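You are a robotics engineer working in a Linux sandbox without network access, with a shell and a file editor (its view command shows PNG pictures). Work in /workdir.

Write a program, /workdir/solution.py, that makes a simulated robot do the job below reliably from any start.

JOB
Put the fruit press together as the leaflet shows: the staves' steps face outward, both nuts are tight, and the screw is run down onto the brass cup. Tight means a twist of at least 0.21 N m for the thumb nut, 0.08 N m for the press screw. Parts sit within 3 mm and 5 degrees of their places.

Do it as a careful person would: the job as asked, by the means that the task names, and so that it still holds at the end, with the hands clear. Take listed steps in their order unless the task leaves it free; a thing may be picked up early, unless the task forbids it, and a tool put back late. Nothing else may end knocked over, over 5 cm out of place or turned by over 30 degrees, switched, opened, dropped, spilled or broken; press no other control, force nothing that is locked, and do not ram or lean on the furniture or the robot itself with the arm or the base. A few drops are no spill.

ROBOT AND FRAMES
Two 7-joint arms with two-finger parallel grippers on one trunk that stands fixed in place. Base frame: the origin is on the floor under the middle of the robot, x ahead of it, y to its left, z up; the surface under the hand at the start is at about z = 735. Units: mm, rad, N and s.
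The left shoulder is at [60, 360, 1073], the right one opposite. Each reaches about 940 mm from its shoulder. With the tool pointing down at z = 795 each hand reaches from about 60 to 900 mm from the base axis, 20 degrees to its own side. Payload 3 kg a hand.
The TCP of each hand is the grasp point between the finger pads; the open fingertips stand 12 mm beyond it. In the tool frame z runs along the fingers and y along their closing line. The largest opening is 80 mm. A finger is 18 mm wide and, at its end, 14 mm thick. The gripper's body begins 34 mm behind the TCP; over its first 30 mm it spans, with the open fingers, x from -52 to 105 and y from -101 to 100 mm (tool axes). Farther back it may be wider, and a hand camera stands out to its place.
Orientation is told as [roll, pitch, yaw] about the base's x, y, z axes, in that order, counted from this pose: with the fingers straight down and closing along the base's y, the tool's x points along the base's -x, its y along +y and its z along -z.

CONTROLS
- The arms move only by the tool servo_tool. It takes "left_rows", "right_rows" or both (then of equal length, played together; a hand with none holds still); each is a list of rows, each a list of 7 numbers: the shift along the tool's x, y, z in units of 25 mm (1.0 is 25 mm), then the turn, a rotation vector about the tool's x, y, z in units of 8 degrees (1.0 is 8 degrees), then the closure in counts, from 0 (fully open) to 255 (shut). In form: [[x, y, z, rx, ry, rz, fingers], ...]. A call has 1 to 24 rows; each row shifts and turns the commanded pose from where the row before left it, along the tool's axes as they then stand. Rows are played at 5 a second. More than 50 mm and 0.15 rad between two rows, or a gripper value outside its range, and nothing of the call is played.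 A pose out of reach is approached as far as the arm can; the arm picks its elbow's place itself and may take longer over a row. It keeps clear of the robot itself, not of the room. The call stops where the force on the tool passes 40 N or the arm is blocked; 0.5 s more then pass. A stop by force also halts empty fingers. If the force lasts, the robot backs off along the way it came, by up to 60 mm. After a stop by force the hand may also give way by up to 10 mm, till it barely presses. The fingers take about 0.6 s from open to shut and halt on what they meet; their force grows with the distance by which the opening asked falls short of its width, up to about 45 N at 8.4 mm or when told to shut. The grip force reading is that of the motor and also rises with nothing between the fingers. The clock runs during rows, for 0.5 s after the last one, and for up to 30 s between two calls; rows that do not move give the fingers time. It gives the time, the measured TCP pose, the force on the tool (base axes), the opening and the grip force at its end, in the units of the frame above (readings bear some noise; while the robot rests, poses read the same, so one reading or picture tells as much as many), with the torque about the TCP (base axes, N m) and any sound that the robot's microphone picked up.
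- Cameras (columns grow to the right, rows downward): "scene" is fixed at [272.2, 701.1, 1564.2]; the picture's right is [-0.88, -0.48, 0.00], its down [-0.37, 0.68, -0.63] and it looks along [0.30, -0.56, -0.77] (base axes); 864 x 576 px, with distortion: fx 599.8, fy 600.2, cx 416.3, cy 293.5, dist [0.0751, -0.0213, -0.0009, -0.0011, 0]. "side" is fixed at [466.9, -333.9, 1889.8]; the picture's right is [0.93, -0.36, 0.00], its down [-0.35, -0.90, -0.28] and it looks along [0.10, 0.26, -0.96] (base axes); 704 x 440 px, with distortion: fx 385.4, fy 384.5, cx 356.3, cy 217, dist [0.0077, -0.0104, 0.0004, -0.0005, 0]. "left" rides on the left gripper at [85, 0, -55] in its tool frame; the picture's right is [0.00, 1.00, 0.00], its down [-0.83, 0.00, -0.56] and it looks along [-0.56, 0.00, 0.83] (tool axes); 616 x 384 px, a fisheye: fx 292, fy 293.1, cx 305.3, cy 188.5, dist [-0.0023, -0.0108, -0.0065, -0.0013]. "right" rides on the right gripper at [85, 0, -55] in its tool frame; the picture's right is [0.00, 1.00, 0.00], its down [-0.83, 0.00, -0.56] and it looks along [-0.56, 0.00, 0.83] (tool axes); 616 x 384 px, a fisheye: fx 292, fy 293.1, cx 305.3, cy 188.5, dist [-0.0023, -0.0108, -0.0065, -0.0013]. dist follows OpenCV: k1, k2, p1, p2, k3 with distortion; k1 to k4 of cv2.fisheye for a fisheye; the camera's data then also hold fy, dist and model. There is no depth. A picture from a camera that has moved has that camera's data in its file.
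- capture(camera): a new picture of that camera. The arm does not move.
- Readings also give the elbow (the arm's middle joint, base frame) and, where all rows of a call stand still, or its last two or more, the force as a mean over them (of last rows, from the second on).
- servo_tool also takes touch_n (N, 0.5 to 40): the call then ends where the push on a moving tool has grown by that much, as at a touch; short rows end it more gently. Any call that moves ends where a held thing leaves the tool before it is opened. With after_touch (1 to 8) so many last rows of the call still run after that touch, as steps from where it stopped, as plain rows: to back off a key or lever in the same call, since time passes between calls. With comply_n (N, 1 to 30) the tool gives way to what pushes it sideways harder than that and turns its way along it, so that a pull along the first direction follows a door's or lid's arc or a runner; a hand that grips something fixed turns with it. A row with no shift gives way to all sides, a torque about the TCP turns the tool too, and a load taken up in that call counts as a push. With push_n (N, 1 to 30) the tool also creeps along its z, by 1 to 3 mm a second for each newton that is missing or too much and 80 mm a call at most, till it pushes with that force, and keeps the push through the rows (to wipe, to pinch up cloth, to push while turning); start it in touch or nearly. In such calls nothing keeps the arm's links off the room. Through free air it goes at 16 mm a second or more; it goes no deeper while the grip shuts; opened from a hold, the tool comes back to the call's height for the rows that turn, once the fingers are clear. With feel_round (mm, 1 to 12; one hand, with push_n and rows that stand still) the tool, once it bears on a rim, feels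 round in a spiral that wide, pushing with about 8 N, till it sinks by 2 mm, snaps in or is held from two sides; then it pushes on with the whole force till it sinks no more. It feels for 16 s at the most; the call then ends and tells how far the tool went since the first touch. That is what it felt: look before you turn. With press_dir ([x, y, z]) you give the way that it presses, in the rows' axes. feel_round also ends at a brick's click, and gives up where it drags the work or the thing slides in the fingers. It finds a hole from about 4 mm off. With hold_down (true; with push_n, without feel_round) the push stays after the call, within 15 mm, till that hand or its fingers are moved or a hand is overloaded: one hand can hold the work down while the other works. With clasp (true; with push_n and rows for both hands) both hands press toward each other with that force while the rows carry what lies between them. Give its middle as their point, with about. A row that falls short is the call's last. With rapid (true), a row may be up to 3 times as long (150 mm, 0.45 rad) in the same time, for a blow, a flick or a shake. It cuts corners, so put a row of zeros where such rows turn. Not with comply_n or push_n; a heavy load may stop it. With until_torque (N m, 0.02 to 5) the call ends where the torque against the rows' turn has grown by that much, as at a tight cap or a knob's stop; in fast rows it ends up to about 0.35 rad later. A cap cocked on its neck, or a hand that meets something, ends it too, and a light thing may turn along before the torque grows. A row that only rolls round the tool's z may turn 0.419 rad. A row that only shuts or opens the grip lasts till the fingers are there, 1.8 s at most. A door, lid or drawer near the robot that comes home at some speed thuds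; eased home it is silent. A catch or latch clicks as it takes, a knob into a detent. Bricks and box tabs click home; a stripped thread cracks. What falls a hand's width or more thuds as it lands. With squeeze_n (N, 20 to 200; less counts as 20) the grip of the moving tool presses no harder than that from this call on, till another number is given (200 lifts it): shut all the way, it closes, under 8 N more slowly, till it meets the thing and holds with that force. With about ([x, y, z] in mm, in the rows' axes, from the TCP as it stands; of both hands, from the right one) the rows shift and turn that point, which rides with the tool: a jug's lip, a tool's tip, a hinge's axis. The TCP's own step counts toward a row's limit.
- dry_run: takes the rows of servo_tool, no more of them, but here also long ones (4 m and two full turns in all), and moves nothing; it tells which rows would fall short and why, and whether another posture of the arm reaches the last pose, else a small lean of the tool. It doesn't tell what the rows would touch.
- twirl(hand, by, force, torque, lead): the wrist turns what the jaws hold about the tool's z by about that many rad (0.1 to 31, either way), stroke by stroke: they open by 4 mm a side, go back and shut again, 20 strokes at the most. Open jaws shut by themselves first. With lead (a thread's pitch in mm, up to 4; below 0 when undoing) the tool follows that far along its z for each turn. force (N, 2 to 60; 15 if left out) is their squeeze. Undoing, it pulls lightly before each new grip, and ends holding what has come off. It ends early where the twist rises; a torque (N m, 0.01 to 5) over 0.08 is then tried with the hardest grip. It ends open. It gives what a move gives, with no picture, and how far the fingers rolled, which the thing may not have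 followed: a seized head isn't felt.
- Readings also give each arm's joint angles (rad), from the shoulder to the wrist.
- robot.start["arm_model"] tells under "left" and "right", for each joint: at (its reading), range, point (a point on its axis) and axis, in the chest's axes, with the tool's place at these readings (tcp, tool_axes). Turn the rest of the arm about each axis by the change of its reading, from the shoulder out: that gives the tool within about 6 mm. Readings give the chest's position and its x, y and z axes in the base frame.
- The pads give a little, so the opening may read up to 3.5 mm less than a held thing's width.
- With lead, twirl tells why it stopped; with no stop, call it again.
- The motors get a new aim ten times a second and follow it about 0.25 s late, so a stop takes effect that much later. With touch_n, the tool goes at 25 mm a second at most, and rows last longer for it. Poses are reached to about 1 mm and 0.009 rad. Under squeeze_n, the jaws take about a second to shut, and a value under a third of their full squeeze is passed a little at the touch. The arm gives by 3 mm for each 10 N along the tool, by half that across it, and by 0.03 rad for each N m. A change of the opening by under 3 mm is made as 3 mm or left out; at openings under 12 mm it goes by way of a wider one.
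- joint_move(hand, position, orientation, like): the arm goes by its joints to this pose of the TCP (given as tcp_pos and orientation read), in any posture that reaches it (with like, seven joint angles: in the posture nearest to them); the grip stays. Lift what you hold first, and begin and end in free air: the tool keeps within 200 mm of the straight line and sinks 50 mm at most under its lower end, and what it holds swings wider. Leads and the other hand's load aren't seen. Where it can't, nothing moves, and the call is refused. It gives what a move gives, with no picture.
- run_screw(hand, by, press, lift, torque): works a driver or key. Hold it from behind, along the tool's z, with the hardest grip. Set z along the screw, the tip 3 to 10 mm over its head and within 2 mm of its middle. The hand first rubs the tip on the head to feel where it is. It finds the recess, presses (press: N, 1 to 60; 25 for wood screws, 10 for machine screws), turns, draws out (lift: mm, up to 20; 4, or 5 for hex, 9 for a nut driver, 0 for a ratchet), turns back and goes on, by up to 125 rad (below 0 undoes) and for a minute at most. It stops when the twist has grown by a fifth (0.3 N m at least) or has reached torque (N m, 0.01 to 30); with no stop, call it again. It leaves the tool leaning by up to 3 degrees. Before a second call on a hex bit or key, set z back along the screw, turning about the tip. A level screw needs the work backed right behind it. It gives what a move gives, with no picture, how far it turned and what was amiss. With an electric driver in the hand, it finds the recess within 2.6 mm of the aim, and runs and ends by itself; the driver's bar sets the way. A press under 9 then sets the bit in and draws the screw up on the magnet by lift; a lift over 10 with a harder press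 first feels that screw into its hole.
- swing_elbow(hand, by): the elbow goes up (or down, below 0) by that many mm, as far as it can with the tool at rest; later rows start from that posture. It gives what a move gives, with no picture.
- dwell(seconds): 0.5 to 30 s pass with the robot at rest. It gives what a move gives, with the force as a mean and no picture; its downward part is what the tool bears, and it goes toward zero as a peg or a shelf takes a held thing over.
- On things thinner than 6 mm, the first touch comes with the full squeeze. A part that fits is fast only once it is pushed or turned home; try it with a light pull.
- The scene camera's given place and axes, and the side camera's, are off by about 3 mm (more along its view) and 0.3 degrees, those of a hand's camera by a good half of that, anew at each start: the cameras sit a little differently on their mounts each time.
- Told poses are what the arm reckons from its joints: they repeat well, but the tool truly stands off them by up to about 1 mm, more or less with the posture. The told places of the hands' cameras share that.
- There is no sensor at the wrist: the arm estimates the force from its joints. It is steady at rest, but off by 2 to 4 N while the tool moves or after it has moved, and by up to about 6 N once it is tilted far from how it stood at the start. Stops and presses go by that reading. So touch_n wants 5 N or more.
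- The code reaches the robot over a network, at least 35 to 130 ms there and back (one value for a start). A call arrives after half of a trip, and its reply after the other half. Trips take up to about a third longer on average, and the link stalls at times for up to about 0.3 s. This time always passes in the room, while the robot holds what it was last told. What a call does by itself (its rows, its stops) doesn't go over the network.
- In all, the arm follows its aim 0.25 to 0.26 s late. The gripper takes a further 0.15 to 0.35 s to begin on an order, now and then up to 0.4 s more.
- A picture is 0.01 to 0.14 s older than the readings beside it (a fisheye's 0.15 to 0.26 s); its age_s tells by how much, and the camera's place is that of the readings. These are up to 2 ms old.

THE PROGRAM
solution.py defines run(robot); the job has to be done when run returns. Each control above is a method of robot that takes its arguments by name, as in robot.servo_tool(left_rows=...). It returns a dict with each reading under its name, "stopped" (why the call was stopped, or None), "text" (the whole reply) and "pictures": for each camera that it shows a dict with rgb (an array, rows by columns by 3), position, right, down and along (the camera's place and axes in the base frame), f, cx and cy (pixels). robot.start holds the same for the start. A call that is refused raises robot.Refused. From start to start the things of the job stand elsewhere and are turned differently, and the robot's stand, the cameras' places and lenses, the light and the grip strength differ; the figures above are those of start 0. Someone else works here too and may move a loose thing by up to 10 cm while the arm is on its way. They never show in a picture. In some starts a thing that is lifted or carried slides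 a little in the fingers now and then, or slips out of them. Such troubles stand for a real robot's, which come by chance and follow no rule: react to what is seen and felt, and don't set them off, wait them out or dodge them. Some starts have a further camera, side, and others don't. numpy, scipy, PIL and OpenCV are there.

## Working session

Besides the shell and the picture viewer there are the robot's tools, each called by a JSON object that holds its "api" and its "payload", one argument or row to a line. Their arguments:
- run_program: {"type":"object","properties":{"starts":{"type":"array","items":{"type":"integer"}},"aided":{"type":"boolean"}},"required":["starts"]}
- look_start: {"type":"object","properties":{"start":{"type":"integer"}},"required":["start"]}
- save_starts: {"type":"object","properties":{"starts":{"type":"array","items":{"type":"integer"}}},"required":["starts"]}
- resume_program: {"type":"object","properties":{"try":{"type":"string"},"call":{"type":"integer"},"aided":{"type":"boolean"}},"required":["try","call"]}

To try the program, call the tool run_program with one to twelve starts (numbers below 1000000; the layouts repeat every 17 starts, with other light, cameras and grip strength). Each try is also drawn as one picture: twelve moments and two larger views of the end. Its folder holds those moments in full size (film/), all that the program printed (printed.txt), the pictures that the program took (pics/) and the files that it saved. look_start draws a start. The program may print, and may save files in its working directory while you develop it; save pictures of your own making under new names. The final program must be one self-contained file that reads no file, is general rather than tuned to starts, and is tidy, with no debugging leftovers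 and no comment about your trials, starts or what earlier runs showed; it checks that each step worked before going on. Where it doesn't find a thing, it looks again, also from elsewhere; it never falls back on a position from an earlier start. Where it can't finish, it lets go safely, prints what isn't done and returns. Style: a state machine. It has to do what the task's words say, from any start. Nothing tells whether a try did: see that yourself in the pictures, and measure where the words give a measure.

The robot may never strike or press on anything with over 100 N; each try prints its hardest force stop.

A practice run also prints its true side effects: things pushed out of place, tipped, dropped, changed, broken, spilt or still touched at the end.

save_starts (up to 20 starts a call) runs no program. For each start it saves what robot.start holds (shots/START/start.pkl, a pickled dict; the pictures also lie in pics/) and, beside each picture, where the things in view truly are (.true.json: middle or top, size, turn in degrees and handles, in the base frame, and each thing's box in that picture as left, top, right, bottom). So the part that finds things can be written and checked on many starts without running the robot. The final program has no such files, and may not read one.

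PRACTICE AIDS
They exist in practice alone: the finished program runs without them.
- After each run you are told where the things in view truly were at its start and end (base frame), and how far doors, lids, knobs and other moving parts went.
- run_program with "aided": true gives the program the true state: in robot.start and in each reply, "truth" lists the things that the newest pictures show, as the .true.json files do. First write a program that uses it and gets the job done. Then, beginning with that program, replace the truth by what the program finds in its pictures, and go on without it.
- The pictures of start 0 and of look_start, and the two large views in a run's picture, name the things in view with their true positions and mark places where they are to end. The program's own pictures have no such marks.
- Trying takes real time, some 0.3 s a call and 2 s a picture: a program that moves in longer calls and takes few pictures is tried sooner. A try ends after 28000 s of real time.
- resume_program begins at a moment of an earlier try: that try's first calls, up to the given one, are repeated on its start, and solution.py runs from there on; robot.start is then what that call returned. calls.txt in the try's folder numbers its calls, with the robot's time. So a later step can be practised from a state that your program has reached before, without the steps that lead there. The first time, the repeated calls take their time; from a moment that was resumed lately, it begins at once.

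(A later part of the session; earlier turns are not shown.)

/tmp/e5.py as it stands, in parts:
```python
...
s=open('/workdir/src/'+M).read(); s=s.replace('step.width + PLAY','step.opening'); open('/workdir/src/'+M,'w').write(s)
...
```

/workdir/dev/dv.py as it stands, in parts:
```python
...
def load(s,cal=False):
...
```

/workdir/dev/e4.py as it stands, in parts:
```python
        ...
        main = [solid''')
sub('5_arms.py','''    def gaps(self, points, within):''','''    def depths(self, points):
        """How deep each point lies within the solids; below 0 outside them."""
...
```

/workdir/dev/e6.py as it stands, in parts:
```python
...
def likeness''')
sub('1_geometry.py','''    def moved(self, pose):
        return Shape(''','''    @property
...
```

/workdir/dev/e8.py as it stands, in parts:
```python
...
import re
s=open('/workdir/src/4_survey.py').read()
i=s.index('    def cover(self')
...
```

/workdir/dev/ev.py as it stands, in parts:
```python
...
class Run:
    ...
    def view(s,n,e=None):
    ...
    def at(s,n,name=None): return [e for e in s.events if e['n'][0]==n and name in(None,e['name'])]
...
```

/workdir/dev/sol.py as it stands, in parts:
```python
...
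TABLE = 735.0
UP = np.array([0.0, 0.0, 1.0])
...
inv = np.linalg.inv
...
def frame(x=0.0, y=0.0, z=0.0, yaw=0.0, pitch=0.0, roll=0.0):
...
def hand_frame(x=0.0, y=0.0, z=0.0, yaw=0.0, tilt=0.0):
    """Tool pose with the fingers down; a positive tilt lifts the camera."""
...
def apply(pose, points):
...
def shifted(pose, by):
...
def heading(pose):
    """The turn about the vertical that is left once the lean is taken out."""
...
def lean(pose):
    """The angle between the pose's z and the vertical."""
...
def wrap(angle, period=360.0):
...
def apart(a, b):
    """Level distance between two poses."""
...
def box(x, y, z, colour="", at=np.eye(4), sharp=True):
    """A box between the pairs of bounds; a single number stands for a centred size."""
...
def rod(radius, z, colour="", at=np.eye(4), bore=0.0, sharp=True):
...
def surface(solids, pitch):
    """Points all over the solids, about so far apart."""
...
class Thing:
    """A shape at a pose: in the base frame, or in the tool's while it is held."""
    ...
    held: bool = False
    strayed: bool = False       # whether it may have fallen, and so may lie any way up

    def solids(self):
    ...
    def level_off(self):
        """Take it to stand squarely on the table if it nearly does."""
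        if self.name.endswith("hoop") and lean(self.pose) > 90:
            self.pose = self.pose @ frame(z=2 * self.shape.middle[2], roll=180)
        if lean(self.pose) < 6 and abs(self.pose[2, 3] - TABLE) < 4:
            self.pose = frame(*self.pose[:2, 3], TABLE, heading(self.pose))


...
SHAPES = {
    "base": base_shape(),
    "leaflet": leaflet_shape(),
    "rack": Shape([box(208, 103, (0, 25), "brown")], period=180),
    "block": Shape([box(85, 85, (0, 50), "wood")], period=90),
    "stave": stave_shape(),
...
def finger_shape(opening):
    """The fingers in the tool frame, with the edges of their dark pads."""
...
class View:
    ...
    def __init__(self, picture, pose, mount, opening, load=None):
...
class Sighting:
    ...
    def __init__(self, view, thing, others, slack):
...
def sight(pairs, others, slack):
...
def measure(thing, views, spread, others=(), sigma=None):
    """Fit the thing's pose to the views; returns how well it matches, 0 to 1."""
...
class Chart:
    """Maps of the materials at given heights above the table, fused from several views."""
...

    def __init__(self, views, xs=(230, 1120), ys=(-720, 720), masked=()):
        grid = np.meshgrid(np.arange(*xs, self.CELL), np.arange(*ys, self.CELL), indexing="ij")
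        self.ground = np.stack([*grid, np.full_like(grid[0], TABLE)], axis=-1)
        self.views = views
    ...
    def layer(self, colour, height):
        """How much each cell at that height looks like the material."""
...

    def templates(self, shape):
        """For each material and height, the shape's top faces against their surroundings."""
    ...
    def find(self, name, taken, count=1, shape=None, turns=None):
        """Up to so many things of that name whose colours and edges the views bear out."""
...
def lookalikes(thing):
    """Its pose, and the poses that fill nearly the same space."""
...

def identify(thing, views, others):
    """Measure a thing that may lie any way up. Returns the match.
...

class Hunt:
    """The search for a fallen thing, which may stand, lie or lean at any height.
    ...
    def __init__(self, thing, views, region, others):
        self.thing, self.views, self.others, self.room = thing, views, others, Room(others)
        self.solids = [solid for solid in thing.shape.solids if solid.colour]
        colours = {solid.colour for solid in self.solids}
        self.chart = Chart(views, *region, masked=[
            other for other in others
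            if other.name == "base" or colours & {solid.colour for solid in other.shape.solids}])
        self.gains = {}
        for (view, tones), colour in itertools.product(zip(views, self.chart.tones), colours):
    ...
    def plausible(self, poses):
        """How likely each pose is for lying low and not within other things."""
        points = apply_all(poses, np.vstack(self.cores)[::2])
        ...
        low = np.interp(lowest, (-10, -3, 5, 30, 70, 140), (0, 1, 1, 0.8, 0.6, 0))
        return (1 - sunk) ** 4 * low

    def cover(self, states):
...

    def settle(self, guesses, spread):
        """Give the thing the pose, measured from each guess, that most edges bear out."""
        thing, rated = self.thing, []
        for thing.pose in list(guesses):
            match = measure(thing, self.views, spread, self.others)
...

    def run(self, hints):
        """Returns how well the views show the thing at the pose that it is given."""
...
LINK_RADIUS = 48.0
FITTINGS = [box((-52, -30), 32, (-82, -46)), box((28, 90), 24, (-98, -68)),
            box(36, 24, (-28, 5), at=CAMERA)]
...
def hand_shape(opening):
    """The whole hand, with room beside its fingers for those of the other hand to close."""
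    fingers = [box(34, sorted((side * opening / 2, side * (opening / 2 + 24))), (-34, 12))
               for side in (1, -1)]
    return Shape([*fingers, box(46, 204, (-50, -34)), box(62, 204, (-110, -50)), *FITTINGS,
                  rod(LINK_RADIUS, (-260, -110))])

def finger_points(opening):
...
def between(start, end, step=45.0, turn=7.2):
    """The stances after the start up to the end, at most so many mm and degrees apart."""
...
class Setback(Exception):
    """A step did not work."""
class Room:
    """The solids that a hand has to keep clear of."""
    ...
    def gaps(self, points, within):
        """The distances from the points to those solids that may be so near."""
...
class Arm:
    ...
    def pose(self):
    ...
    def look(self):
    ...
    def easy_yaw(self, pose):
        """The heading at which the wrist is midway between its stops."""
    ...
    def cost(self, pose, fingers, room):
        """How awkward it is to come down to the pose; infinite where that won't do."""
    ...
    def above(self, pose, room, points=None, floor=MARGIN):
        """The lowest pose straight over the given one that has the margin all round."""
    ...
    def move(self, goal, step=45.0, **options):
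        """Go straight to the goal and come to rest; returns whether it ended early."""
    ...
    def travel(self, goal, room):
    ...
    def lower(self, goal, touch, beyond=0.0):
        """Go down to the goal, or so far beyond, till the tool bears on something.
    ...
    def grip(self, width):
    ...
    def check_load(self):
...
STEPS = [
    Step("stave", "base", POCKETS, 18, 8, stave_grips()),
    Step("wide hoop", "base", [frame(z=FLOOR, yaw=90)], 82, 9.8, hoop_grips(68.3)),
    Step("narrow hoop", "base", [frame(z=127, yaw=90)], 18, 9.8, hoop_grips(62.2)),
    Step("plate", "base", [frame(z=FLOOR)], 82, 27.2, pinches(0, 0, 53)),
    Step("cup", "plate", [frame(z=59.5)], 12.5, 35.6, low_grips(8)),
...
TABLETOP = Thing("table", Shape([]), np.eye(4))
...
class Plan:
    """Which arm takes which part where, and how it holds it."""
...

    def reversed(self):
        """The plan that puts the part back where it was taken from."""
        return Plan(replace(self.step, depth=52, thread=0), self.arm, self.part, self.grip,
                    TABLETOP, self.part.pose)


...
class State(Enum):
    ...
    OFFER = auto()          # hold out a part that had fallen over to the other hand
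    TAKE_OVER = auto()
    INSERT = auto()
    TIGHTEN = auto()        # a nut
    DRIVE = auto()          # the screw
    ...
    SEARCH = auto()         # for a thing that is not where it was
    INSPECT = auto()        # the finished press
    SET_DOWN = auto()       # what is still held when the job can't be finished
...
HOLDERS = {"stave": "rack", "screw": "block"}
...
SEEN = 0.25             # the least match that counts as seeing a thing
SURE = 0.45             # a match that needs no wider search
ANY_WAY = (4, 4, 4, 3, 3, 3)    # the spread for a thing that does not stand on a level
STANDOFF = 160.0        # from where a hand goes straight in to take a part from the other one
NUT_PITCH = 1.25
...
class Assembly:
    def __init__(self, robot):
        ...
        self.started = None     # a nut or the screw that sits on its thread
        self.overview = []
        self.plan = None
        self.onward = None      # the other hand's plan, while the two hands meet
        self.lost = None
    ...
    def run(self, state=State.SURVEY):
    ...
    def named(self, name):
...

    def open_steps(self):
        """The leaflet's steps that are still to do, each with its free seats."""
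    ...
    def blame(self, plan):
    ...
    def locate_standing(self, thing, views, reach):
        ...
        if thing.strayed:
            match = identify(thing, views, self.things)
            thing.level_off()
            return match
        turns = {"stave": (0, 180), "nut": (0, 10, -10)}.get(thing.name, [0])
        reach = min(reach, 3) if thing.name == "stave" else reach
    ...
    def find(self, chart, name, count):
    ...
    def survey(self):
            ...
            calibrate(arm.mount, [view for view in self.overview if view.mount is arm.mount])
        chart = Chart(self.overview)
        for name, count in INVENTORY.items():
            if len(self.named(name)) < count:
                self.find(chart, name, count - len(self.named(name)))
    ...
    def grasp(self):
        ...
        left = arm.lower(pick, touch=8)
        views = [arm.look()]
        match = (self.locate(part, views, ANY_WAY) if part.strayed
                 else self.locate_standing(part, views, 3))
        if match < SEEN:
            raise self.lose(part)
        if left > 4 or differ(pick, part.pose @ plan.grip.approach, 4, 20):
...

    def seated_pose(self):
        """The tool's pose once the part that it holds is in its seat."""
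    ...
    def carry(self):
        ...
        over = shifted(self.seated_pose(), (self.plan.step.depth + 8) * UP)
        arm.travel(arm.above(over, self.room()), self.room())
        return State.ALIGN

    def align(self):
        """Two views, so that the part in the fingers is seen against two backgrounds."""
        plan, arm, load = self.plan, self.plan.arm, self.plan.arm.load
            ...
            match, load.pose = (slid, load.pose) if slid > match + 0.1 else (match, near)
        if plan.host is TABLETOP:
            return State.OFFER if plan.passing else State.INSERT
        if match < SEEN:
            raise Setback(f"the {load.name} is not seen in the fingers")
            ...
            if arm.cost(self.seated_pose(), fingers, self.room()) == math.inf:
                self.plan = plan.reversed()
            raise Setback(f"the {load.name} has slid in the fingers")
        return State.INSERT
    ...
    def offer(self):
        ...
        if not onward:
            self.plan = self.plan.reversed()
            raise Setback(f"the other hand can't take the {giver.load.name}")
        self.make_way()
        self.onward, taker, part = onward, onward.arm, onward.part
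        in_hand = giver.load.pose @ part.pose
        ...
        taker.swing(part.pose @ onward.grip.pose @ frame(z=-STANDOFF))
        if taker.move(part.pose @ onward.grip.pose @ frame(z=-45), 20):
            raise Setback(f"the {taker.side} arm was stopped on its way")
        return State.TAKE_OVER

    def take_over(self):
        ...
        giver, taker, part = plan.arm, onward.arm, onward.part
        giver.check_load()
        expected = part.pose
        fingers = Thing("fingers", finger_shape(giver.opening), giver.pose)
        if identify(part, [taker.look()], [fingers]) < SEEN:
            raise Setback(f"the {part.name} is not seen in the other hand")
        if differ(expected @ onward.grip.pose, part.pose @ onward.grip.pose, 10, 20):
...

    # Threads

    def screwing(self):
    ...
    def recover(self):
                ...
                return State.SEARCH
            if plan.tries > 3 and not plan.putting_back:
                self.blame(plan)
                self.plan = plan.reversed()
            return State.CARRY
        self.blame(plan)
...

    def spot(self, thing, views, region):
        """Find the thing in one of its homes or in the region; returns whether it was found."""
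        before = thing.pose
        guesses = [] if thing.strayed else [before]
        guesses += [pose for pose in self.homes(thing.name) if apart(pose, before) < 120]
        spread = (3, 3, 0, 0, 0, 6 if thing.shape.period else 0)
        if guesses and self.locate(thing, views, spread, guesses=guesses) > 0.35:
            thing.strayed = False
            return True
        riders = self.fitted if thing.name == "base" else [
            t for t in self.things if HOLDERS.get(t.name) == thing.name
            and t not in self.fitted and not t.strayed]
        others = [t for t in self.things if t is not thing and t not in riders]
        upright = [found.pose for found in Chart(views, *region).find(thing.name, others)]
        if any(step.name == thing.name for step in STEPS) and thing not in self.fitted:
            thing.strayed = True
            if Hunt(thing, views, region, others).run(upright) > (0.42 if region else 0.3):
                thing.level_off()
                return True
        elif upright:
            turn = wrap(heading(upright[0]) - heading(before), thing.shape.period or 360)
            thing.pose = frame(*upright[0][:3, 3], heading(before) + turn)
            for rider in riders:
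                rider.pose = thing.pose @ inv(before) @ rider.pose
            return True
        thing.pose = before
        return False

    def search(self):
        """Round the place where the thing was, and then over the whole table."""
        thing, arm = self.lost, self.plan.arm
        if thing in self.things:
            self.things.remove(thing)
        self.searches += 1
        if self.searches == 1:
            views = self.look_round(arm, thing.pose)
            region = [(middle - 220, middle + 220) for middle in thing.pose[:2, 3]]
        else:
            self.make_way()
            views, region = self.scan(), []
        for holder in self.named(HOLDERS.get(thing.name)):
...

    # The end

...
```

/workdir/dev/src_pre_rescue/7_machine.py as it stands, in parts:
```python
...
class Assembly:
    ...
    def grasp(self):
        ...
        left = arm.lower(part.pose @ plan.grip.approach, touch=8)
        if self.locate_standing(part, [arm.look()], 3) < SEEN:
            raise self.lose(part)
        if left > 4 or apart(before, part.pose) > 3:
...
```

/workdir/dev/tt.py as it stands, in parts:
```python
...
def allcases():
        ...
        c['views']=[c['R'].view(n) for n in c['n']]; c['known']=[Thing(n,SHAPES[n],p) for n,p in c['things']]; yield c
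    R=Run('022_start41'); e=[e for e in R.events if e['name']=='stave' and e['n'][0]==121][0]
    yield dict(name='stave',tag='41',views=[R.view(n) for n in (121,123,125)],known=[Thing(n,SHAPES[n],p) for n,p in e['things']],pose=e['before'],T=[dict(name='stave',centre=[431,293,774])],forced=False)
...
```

View /workdir/out/a.png

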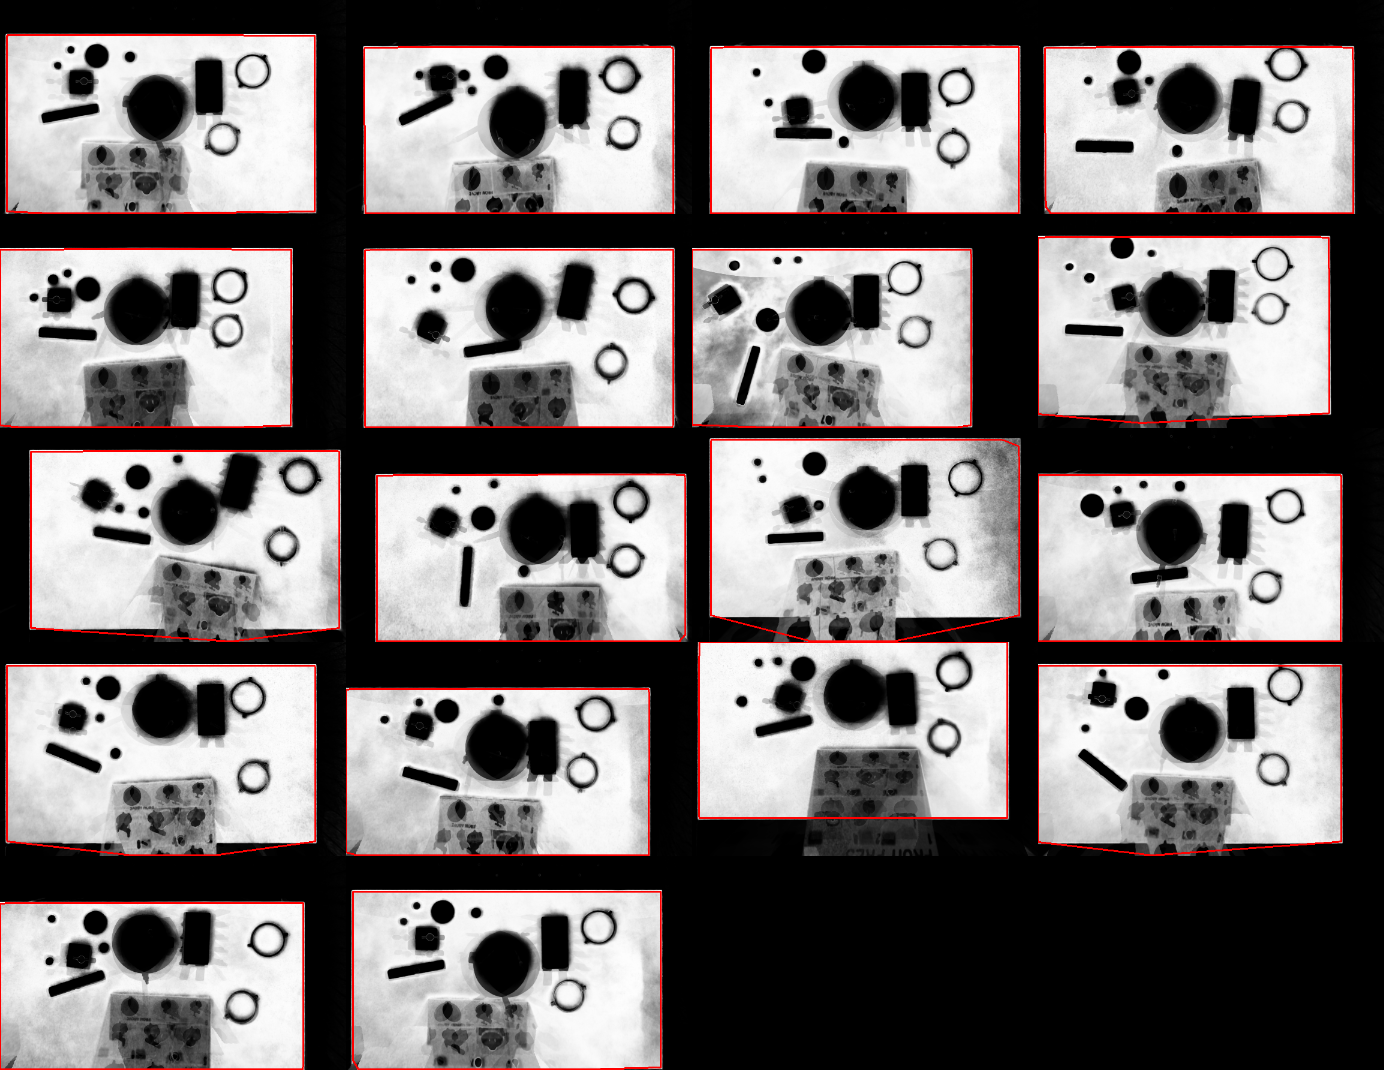

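```bash
cd /workdir && cp -r src dev/src_026 && cd dev && cat > ed1.py <<'E'
from sub import *
sub('1_geometry.py','''        """Take it to stand squarely on the table if it nearly does."""
''','''        """Take it to stand squarely on the table if it nearly does."""
''')
sub('1_geometry.py','''            self.pose = frame(*self.pose[:2, 3], TABLE, heading(self.pose))
''','''            self.pose, self.strayed = frame(*self.pose[:2, 3], TABLE, heading(self.pose)), False
''')
sub('1_geometry.py','strayed: bool = False       # whether it may have fallen, and so may lie any way up','strayed: bool = False       # whether it has fallen, and so may lie any way up')
sub('4_survey.py','''    def __init__(self, views, xs=(230, 1120), ys=(-720, 720), masked=()):
        grid = np.meshgrid(np.arange(*xs, self.CELL), np.arange(*ys, self.CELL), indexing="ij")
''','''    def __init__(self, views, region=((270, 1080), (-680, 680)), masked=()):
        axes = [np.arange(low - 40, high + 40, self.CELL) for low, high in region]
        grid = np.meshgrid(*axes, indexing="ij")
''')
sub('4_survey.py','''    def templates(self, shape):''','''    def table(self):
        """The bounds of the table top, in x and in y."""
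        bare = self.layer("table", 0) > 0.4
        xs = self.ground[bare.mean(axis=1) > 0.3, 0, 0]
        ys = self.ground[0, bare.mean(axis=0) > 0.3, 1]
        return np.array([(xs[0], xs[-1]), (ys[0], ys[-1])])

    def templates(self, shape):''')
between('4_survey.py','def identify(','class Hunt','''def identify(thing, guesses, views, others, spread, odds=lambda poses: [1]):
    """Give the thing the pose, measured from each guess, that most edges bear out.

    Returns its rating, which is much like a match.
    """
    rated = []
    for thing.pose in list(guesses):
        match = measure(thing, views, spread, others)
        shown = sum(len(s.points) for s in sight([(view, thing) for view in views], others, 1))
        rated.append((match * (shown / 400) ** 0.3 * odds(thing.pose[None])[0] ** 0.5, thing.pose))
    rating, thing.pose = max(rated, key=lambda entry: entry[0])
    return rating


''')
sub('4_survey.py','''        self.thing, self.views, self.others, self.room = thing, views, others, Room(others)
''','''        self.thing, self.views, self.region, self.others = thing, views, region, others
        self.room = Room(others)
''')
sub('4_survey.py','''        self.chart = Chart(views, *region, masked=[
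            other for other in others
            if other.name == "base" or colours & {solid.colour for solid in other.shape.solids}])
''','''        self.chart = Chart(views, region, masked=[
            other for other in others if colours & {solid.colour for solid in other.shape.solids}])
''')
sub('4_survey.py','''        """How likely each pose is for lying low and not within other things."""''','''        """How likely each pose is for lying low, in the region and not within other things."""''')
sub('4_survey.py','''        return (1 - sunk) ** 4 * low
''','''        middles = points[..., :2].mean(axis=1)
        inside = (middles == middles.clip(*self.region.T)).all(axis=1)
        return (1 - sunk) ** 4 * low * inside
''')
between('4_survey.py','    def settle(','    def run(self, hints)','''    def settle(self, guesses, spread):
        return identify(self.thing, guesses, self.views, self.others, spread, self.plausible)

''')
sub('5_arms.py','''    """The whole hand, with room beside its fingers for those of the other hand to close."""''','''    """The whole hand, with room beside its fingers and round its camera."""''')
sub('5_arms.py','''box(62, 204, (-110, -50)), *FITTINGS,
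                  rod(LINK_RADIUS, (-260, -110))])''','''box(62, 204, (-110, -50)), *FITTINGS,
                  box((40, 135), 80, (-135, -42)), rod(LINK_RADIUS, (-260, -110))])''')
sub('6_plans.py','''    def reversed(self):
        """The plan that puts the part back where it was taken from."""
        return Plan(replace(self.step, depth=52, thread=0), self.arm, self.part, self.grip,
                    TABLETOP, self.part.pose)
''','''    def reversed(self, room, table):
        """The plan that puts the part back where it stood; one that had fallen, in the open."""
        seat = self.clear_place(room, table) if self.part.strayed else self.part.pose
        return Plan(replace(self.step, depth=52, thread=0), self.arm, self.part, self.grip,
                    TABLETOP, seat)

    def clear_place(self, room, table):
        """A pose for the part, leaning as it did, a little above a free piece of the table."""
        points, fingers = surface(self.part.solids(), 8), finger_points(self.step.opening)
        lying = shifted(self.part.pose, -np.r_[points.mean(axis=0)[:2], points[:, 2].min()])
        rated = []
        for x, y in itertools.product(*(np.arange(low + 80, high - 80, 40) for low, high in table)):
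            free = room.gaps(np.array([[x, y, TABLE + 30]]), 130).min()
            for seat in (frame(x, y, TABLE + 12, yaw) @ lying for yaw in range(0, 360, 45)):
                rated.append((self.arm.cost(seat @ self.grip.pose, fingers, room) - free / 10, seat))
        return min(rated, key=lambda entry: entry[0])[1]
''')
M='7_machine.py'
sub(M,'''    TAKE_OVER = auto()
''','''    TAKE_OVER = auto()
    LAY_DOWN = auto()       # in the open, a fallen part that can't be handed over as it is held
''')
sub(M,'''    INSPECT = auto() ''','''    EXAMINE = auto()        # a fallen part, from close by
    INSPECT = auto() ''')
sub(M,'''ANY_WAY = (4, 4, 4, 3, 3, 3)    # the spread for a thing that does not stand on a level
''','')
sub(M,'''        self.overview = []
''','''        self.overview = []
        self.table = None       # its bounds
''')
sub(M,'''    def open_steps(self):''','''    def around(self, thing, reach):
        """The bounds of the table within that reach of the thing."""
        middle = apply(thing.pose, thing.shape.middle)[:2, None].clip(*self.table.T[..., None])
        return (middle + (-reach, reach)).clip(*self.table.T[..., None])

    def open_steps(self):''')
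sub(M,'''            match = identify(thing, views, self.things)
            thing.level_off()
            return match
''','''            return self.locate(thing, views, (3, 3, 3, 3, 3, 3), (1.5, 1.5, 1.5, 1, 1, 1))
''')
sub(M,'''        chart = Chart(self.overview)
''','''        chart = Chart(self.overview)
        self.table = chart.table()
''')
sub(M,'''        views = [arm.look()]
        match = (self.locate(part, views, ANY_WAY) if part.strayed
                 else self.locate_standing(part, views, 3))
        if match < SEEN:
''','''        if self.locate_standing(part, [arm.look()], 3) < SEEN:
''')
sub(M,'''        arm.travel(arm.above(over, self.room()), self.room())
        return State.ALIGN
''','''        arm.travel(arm.above(over, self.room()), self.room())
        if self.plan.host is TABLETOP and self.plan.part.strayed:
            return State.OFFER if self.plan.passing else State.LAY_DOWN
        return State.ALIGN
''')
sub(M,'''        if plan.host is TABLETOP:
            return State.OFFER if plan.passing else State.INSERT
''','''        if plan.putting_back:
            return State.INSERT
''')
sub(M,'''                self.plan = plan.reversed()
            raise Setback(f"the {load.name} has slid''','''                self.turn_back()
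            raise Setback(f"the {load.name} has slid''')
sub(M,'''    def seated_pose(self):''','''    def turn_back(self):
        self.plan = self.plan.reversed(self.room(), self.table)

    def seated_pose(self):''')
sub(M,'''            self.plan = self.plan.reversed()
            raise Setback(f"the other hand''','''            self.turn_back()
            raise Setback(f"the other hand''')
sub(M,'''        if taker.move(part.pose @ onward.grip.pose @ frame(z=-45), 20):
            raise Setback(f"the {taker.side} arm was stopped on its way")
        return State.TAKE_OVER
''','''        return State.TAKE_OVER
''')
sub(M,'''        giver.check_load()
        expected = part.pose
        fingers = Thing("fingers", finger_shape(giver.opening), giver.pose)
        if identify(part, [taker.look()], [fingers]) < SEEN:
''','''        expected, views = part.pose, []
        for short in (frame(-10, 12, -75), frame(z=-45)):
            if taker.move(expected @ onward.grip.pose @ short, 20):
                raise Setback(f"the {taker.side} arm was stopped on its way")
            views.append(taker.look())
        giver.check_load()
        fingers = [Thing("fingers", finger_shape(giver.opening), giver.pose)]
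        identify(part, lookalikes(part), views, fingers, (7, 7, 7, 7, 7, 7))
        if identify(part, lookalikes(part), views, fingers, (4, 4, 4, 3, 3, 3)) < SEEN:
''')
sub(M,'''    # Threads
''','''    def lay_down(self):
        self.plan.arm.lower(self.seated_pose(), touch=6, beyond=25)
        self.let_go()
        self.lose(self.plan.part)
        return State.EXAMINE

    # Threads
''')
sub(M,'''            if plan.tries > 3 and not plan.putting_back:
                self.blame(plan)
                self.plan = plan.reversed()
''','''            if plan.tries > (1 if plan.passing else 3) and not plan.putting_back:
                self.blame(plan)
                self.turn_back()
''')
sub(M,'''        views = [arm.look()]
        if not arm.load:
            arm.opening = 80
''','''        views = [arm.look()]
        self.make_way(arm)
        if not arm.load:
            arm.opening = 80
''')
between(M,'    def spot(','    # The end','''    def spot(self, thing, views, region):
        """Find the thing in one of its homes or in the region; returns whether it was found."""
        before = thing.pose
        guesses = [] if thing.strayed else [before]
        guesses += [pose for pose in self.homes(thing.name) if apart(pose, before) < 120]
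        spread = (3, 3, 0, 0, 0, 6 if thing.shape.period else 0)
        if guesses and self.locate(thing, views, spread, guesses=guesses) > 0.35:
            thing.strayed = False
            return True
        riders = self.fitted if thing.name == "base" else [
            t for t in self.things if HOLDERS.get(t.name) == thing.name
            and t not in self.fitted and apart(t.pose, before) < 100]
        others = [t for t in self.things if t is not thing and t not in riders]
        upright = [found.pose for found in Chart(views, region).find(thing.name, others)]
        if any(step.name == thing.name for step in STEPS) and thing not in self.fitted:
            thing.strayed = True
            if Hunt(thing, views, region, others).run(upright) > SEEN:
                return True
        elif upright:
            turn = wrap(heading(upright[0]) - heading(before), thing.shape.period or 360)
            thing.pose = frame(*upright[0][:3, 3], heading(before) + turn)
            for rider in riders:
                rider.pose = thing.pose @ inv(before) @ rider.pose
            return True
        thing.pose = before
        return False

    def search(self):
        """Round the place where the thing was, and then over the whole table."""
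        thing = self.lost
        if thing in self.things:
            self.things.remove(thing)
        self.searches += 1
        if self.searches > 3:
            print(f"The {thing.name} is not seen")
            return State.SET_DOWN
        if self.searches == 1:
            views, region = self.look_round(self.plan.arm, thing.pose), self.around(thing, 220)
        else:
            self.make_way()
            views, region = self.scan(), self.table
        for holder in self.named(HOLDERS.get(thing.name)):
            if apart(holder.pose, thing.pose) < 120 and self.locate_standing(holder, views, 3) < SURE:
                self.spot(holder, views, region)
        if not self.spot(thing, views, region):
            return State.SEARCH
        self.things.append(thing)
        return State.EXAMINE if thing.strayed else self.found()

    def examine(self):
        """Close views from three sides bear the find out and tell which way up it lies."""
        part, room = self.lost, self.room()
        middle = frame(*apply(part.pose, part.shape.middle) + 60 * UP)
        rounds = {arm: [arm.above(middle @ hand_frame(yaw=arm.easy_yaw(middle) + turn), room)
                        for turn in (-105, 0, 105)] for arm in self.arms}
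        arm = min(self.arms, key=lambda arm: max(map(arm.strain, rounds[arm])))
        self.make_way(arm)
        arm.opening, views = 80, []
        for lookout in rounds[arm]:
            arm.travel(lookout, room)
            views.append(arm.look())
        others = [thing for thing in self.things if thing is not part]
        if Hunt(part, views, self.around(part, 90), others).run([part.pose]) < CLOSE:
            return State.SEARCH
        part.level_off()
        return self.found()

    def found(self):
        print(f"Found the {self.lost.name} again")
        self.lost = None
        return State.CARRY if self.plan.arm.load else State.CHOOSE

''')
sub(M,'''STANDOFF = ''','''CLOSE = 0.35
STANDOFF = ''')
sub(M,'''            self.plan = self.plan.reversed()
            self.carry()
            self.plan.arm.lower(self.seated_pose(), touch=6)
''','''            self.turn_back()
            self.carry()
            self.plan.arm.lower(self.seated_pose(), touch=6, beyond=25)
''')
E
python3 ed1.py && cd .. && ./build.sh && grep -n "reversed\|ANY_WAY\|Chart(" dev/sol.py
```

```text
755:        self.chart = Chart(views, region, masked=[
1274:    def reversed(self, room, table):
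1532:        chart = Chart(self.overview)
1545:        for arm in reversed(self.arms):
1618:        self.plan = self.plan.reversed(self.room(), self.table)
1932:        upright = [found.pose for found in Chart(views, region).find(thing.name, others)]
```

```bash
cd /workdir/dev && cat > hunt_all.py <<'E'
from tt import *
out=[]
def more():
    for r in ('026_start0','026_start1','026_start2','026_start7'):
        R=Run(r); H=[e for e in R.events if e.get('hunt') and len(e['n'])==4]
        for e in H[:6]:
            prev=[x for x in R.events if x['n'][0]<e['n'][0] and x['name']=='stave' and not x['held']][-1]
            yield dict(name='stave',tag=r[-1]+'@%d'%e['n'][0],views=[R.view(n) for n in e['n']],known=[Thing(n,SHAPES[n],p) for n,p in e['things']],pose=R.looks[e['n'][0]]['pose'],T=[dict(name='stave',centre=apply(e['after'],50*UP).round(0))],forced=False,R=R)
tabs={}
for i,c in enumerate(itertools.chain(allcases(),more())):
    if i%2!=int(sys.argv[1]) or (len(sys.argv)>2 and c['name'] not in sys.argv[2:] and c['tag'] not in sys.argv[2:]): continue
    R=c.get('R') or Run('022_start41')
    if R.dir not in tabs: tabs[R.dir]=Chart([R.view(n) for n in sorted(R.pic)[:8]]).table()
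    t=Thing(c['name'],SHAPES[c['name']],c['pose']); t0=time.process_time(); region=np.array([(m-220,m+220) for m in c['pose'][:2,3]]).clip(*tabs[R.dir].T[...,None])
    F=Chart(c['views'],region).find(t.name,c['known'])
    r=Hunt(t,c['views'],region,c['known']).run([f.pose for f in F]); raw=t.pose; t.level_off()
    print(c['tag'],c['name'],'F'*c['forced'],'r %.2f'%r,'truth',truth_of(c),'t %.0f'%(time.process_time()-t0),apply(t.pose,MID[c['name']]*UP).round(0),'lean %.0f z %.0f'%(lean(raw),raw[2,3]-TABLE),flush=True)
    out.append(dict(tag=c['tag'],name=c['name'],pose=t.pose,known=[(k.name,k.pose) for k in c['known']],r=r))
pickle.dump(out,open(f'hunted{sys.argv[1]}.pkl','wb'))
E
cp h0.txt h0_old.txt; cp h1.txt h1_old.txt
export OMP_NUM_THREADS=1 OPENBLAS_NUM_THREADS=1
(timeout 570 python3 hunt_all.py 0 stave screw nut > h0.txt 2>&1 &  timeout 570 python3 hunt_all.py 1 stave screw nut > h1.txt 2>&1; wait); sort -k2,2 -k1,1 h0.txt h1.txt; echo; sort -k2,2 -k1,1 h0_old.txt h1_old.txt | grep -E "stave|screw|nut" | cut -c1-110
```

```text
0.2 nut F r 0.69 truth [0. 0. 0.] t 6 [ 588. -660.  749.] lean 89 z 14
0.5 nut  r 0.78 truth [0. 0. 0.] t 6 [ 503. -446.  743.] lean 1 z -1
1.2 nut  r 0.75 truth [0. 0. 0.] t 6 [ 482. -314.  743.] lean 1 z -1
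1.6 nut F r 0.77 truth [0. 0. 0.] t 5 [ 475. -461.  743.] lean 2 z 0
2.2 nut  r 0.80 truth [0. 0. 0.] t 6 [ 465. -384.  743.] lean 1 z -0
2.6 nut  r 0.75 truth [0. 0. 0.] t 6 [ 462. -439.  743.] lean 180 z 16
3.2 nut  r 0.80 truth [0. 0. 0.] t 6 [ 643. -134.  743.] lean 1 z -1
3.6 nut F r 0.44 truth [0. 0. 0.] t 5 [ 711. -256.  745.] lean 107 z 12
4.2 nut  r 0.78 truth [0. 0. 0.] t 6 [ 650. -355.  743.] lean 1 z -1
4.5 nut F r 0.81 truth [0. 0. 0.] t 6 [ 651. -354.  743.] lean 1 z -2
7.2 nut  r 0.74 truth [0. 0. 0.] t 6 [ 567. -203.  743.] lean 2 z -2
7.5 nut  r 0.80 truth [0. 0. 0.] t 6 [395.  26. 743.] lean 0 z -0
0.1 screw  r 0.67 truth [0. 0. 0.] t 13 [ 569. -306.  745.] lean 85 z 5
1.1 screw  r 0.46 truth [0. 0. 0.] t 14 [ 603. -443.  741.] lean 81 z -4
2.1 screw  r 0.70 truth [0. 0. 0.] t 14 [ 712. -304.  744.] lean 86 z 5
3.1 screw  r 0.75 truth [0. 0. 0.] t 14 [ 654. -244.  743.] lean 87 z 5
4.1 screw  r 0.58 truth [0. 0. 0.] t 15 [ 525. -219.  749.] lean 92 z 16
7.1 screw  r 0.55 truth [0. 0. 0.] t 14 [ 485. -203.  746.] lean 85 z 6
0.0 stave  r 0.51 truth [552.  -3. 742.] t 18 [552.  -2. 743.] lean 84 z 3
0@117 stave  r 0.13 truth [621.  95. 807.] t 25 [551. 121. 756.] lean 118 z 44
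0@179 stave  r 0.56 truth [482. -43. 748.] t 23 [572. -32. 830.] lean 0 z 45
0@227 stave  r 0.32 truth [620. 123. 807.] t 26 [620. 124. 805.] lean 9 z 21
0@280 stave  r 0.56 truth [566.  12. 741.] t 22 [551.  21. 740.] lean 91 z 6
0@311 stave  r 0.29 truth [619. 124. 792.] t 24 [620. 123. 809.] lean 7 z 24
0@50 stave  r 0.72 truth [587. 175. 758.] t 22 [587. 175. 758.] lean 68 z 5
1.0 stave  r 0.52 truth [525.  -2. 811.] t 19 [525.  -3. 810.] lean 0 z 25
1@124 stave  r 0.55 truth [542.   2. 796.] t 25 [542.   2. 796.] lean 36 z 20
1@166 stave  r 0.65 truth [519.  35. 766.] t 23 [519.  35. 766.] lean 90 z 31
1@50 stave  r 0.38 truth [602. -98. 748.] t 23 [ 598. -100.  740.] lean 94 z 8
1@84 stave  r 0.71 truth [637. 103. 741.] t 25 [637. 103. 741.] lean 90 z 6
2.0 stave  r 0.72 truth [548.  41. 742.] t 20 [548.  41. 742.] lean 88 z 5
2@165 stave  r 0.29 truth [587.  17. 748.] t 22 [633. 102. 794.] lean 1 z 9
2@199 stave  r 0.21 truth [644. 140. 782.] t 24 [628. 150. 767.] lean 70 z 15
2@51 stave  r 0.76 truth [564.  55. 785.] t 25 [565.  55. 785.] lean 0 z -0
2@85 stave  r 0.76 truth [515.   8. 741.] t 23 [515.   8. 741.] lean 89 z 5
2@96 stave  r 0.74 truth [541.  70. 741.] t 26 [541.  69. 741.] lean 88 z 5
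3.0 stave  r 0.75 truth [624. 146. 785.] t 21 [625. 145. 785.] lean 1 z -0
4.0 stave  r 0.50 truth [653. 205. 774.] t 19 [653. 202. 775.] lean 89 z 40
41 stave  r 0.49 truth [431 293 774] t 19 [430. 292. 774.] lean 90 z 39
7.0 stave  r 0.80 truth [453. 124. 742.] t 20 [453. 124. 741.] lean 90 z 6
7@121 stave  r 0.55 truth [311.  65. 787.] t 22 [483. 298. 802.] lean 37 z 27
7@225 stave  r 0.49 truth [613. 226. 751.] t 22 [614. 228. 749.] lean 100 z 23
7@85 stave  r 0.79 truth [619. 204. 741.] t 20 [619. 204. 741.] lean 91 z 7

0.2 nut F r 0.69 truth [0. 0. 0.] t 6 [ 588. -660.  750.] lean 89 z 14
0.5 nut  r 0.78 truth [0. 0. 0.] t 6 [ 503. -446.  743.] lean 1 z -1
1.2 nut  r 0.75 truth [0. 0. 0.] t 6 [ 482. -314.  743.] lean 1 z -1
1.6 nut F r 0.77 truth [0. 0. 0.] t 6 [ 475. -461.  743.] lean 2 z 0
2.2 nut  r 0.80 truth [0. 0. 0.] t 6 [ 464. -384.  743.] lean 1 z -0
2.6 nut  r 0.75 truth [0. 0. 0.] t 6 [ 462. -439.  744.] lean 179 z 16
3.2 nut  r 0.80 truth [0. 0. 0.] t 6 [ 643. -134.  743.] lean 1 z -1
3.6 nut F r 0.77 truth [0. 0. 0.] t 6 [ 643. -134.  743.] lean 1 z -1
4.2 nut  r 0.78 truth [0. 0. 0.] t 6 [ 650. -355.  743.] lean 1 z -1
4.5 nut F r 0.81 truth [0. 0. 0.] t 4 [ 651. -354.  743.] lean 1 z -2
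7.2 nut  r 0.74 truth [0. 0. 0.] t 4 [ 567. -203.  743.] lean 2 z -2
7.5 nut  r 0.79 truth [0. 0. 0.] t 4 [395.  26. 743.] lean 0 z -0
0.1 screw  r 0.67 truth [0. 0. 0.] t 14 [ 569. -306.  745.] lean 85 z 5
1.1 screw  r 0.46 truth [0. 0. 0.] t 15 [ 603. -443.  749.] lean 81 z -4
2.1 screw  r 0.71 truth [0. 0. 0.] t 14 [ 712. -304.  744.] lean 87 z 5
3.1 screw  r 0.75 truth [0. 0. 0.] t 14 [ 654. -244.  745.] lean 87 z 5
4.1 screw  r 0.57 truth [0. 0. 0.] t 10 [ 525. -219.  749.] lean 92 z 16
7.1 screw  r 0.54 truth [0. 0. 0.] t 10 [ 485. -203.  746.] lean 85 z 6
0.0 stave  r 0.51 truth [552.  -3. 742.] t 19 [552.  -2. 748.] lean 84 z 3
1.0 stave  r 0.52 truth [525.  -2. 811.] t 20 [525.  -3. 810.] lean 0 z 25
2.0 stave  r 0.72 truth [548.  41. 742.] t 21 [548.  41. 744.] lean 88 z 5
3.0 stave  r 0.75 truth [624. 146. 785.] t 21 [625. 145. 785.] lean 1 z -0
4.0 stave  r 0.50 truth [653. 205. 774.] t 19 [653. 202. 775.] lean 89 z 40
41 stave  r 0.48 truth [431 293 774] t 13 [430. 292. 774.] lean 90 z 39
7.0 stave  r 0.79 truth [453. 124. 742.] t 15 [453. 124. 742.] lean 90 z 6
```

```bash
cd /workdir/dev && cat > hg.py <<'E'
from ev import *
def hunt_case(r,n):
    R=Run(r); e=[e for e in R.at(n) if e.get('hunt')][0]
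    V=[R.view(k) for k in e['n']]; known=[Thing(k,SHAPES[k],p) for k,p in e['things']]
    tab=Chart([R.view(k) for k in sorted(R.pic)[:8]]).table()
    region=e.get('region')
    if region is None: region=np.array([(m-220,m+220) for m in R.looks[n]['pose'][:2,3]]).clip(*tab.T[...,None])
    t=Thing(e['name'],SHAPES[e['name']],e['after']); return R,e,V,known,t,Hunt(t,V,region,known)
if __name__=='__main__':
    rows=[]
    for a in sys.argv[1:]:
        r,n=a.split('@'); R,e,V,known,t,H=hunt_case(r,int(n)); col=H.solids[0].colour
        rows.append(np.hstack([v.image[:,:,::-1].astype(np.uint8)[:,100:516] for v in V[:4]]))
        rows.append(np.hstack([cv2.cvtColor(((H.gains[v,col]+.3)*220).clip(0,255).astype(np.uint8),cv2.COLOR_GRAY2BGR)[:,100:516] for v in V[:4]]))
    w=max(r.shape[1] for r in rows)
    cv2.imwrite('/workdir/out/a.png',np.vstack([np.pad(r,((0,0),(0,w-r.shape[1]),(0,0))) for r in rows]))
E
python3 hg.py 026_start0@117 026_start2@165
```

```text
(no output)
```

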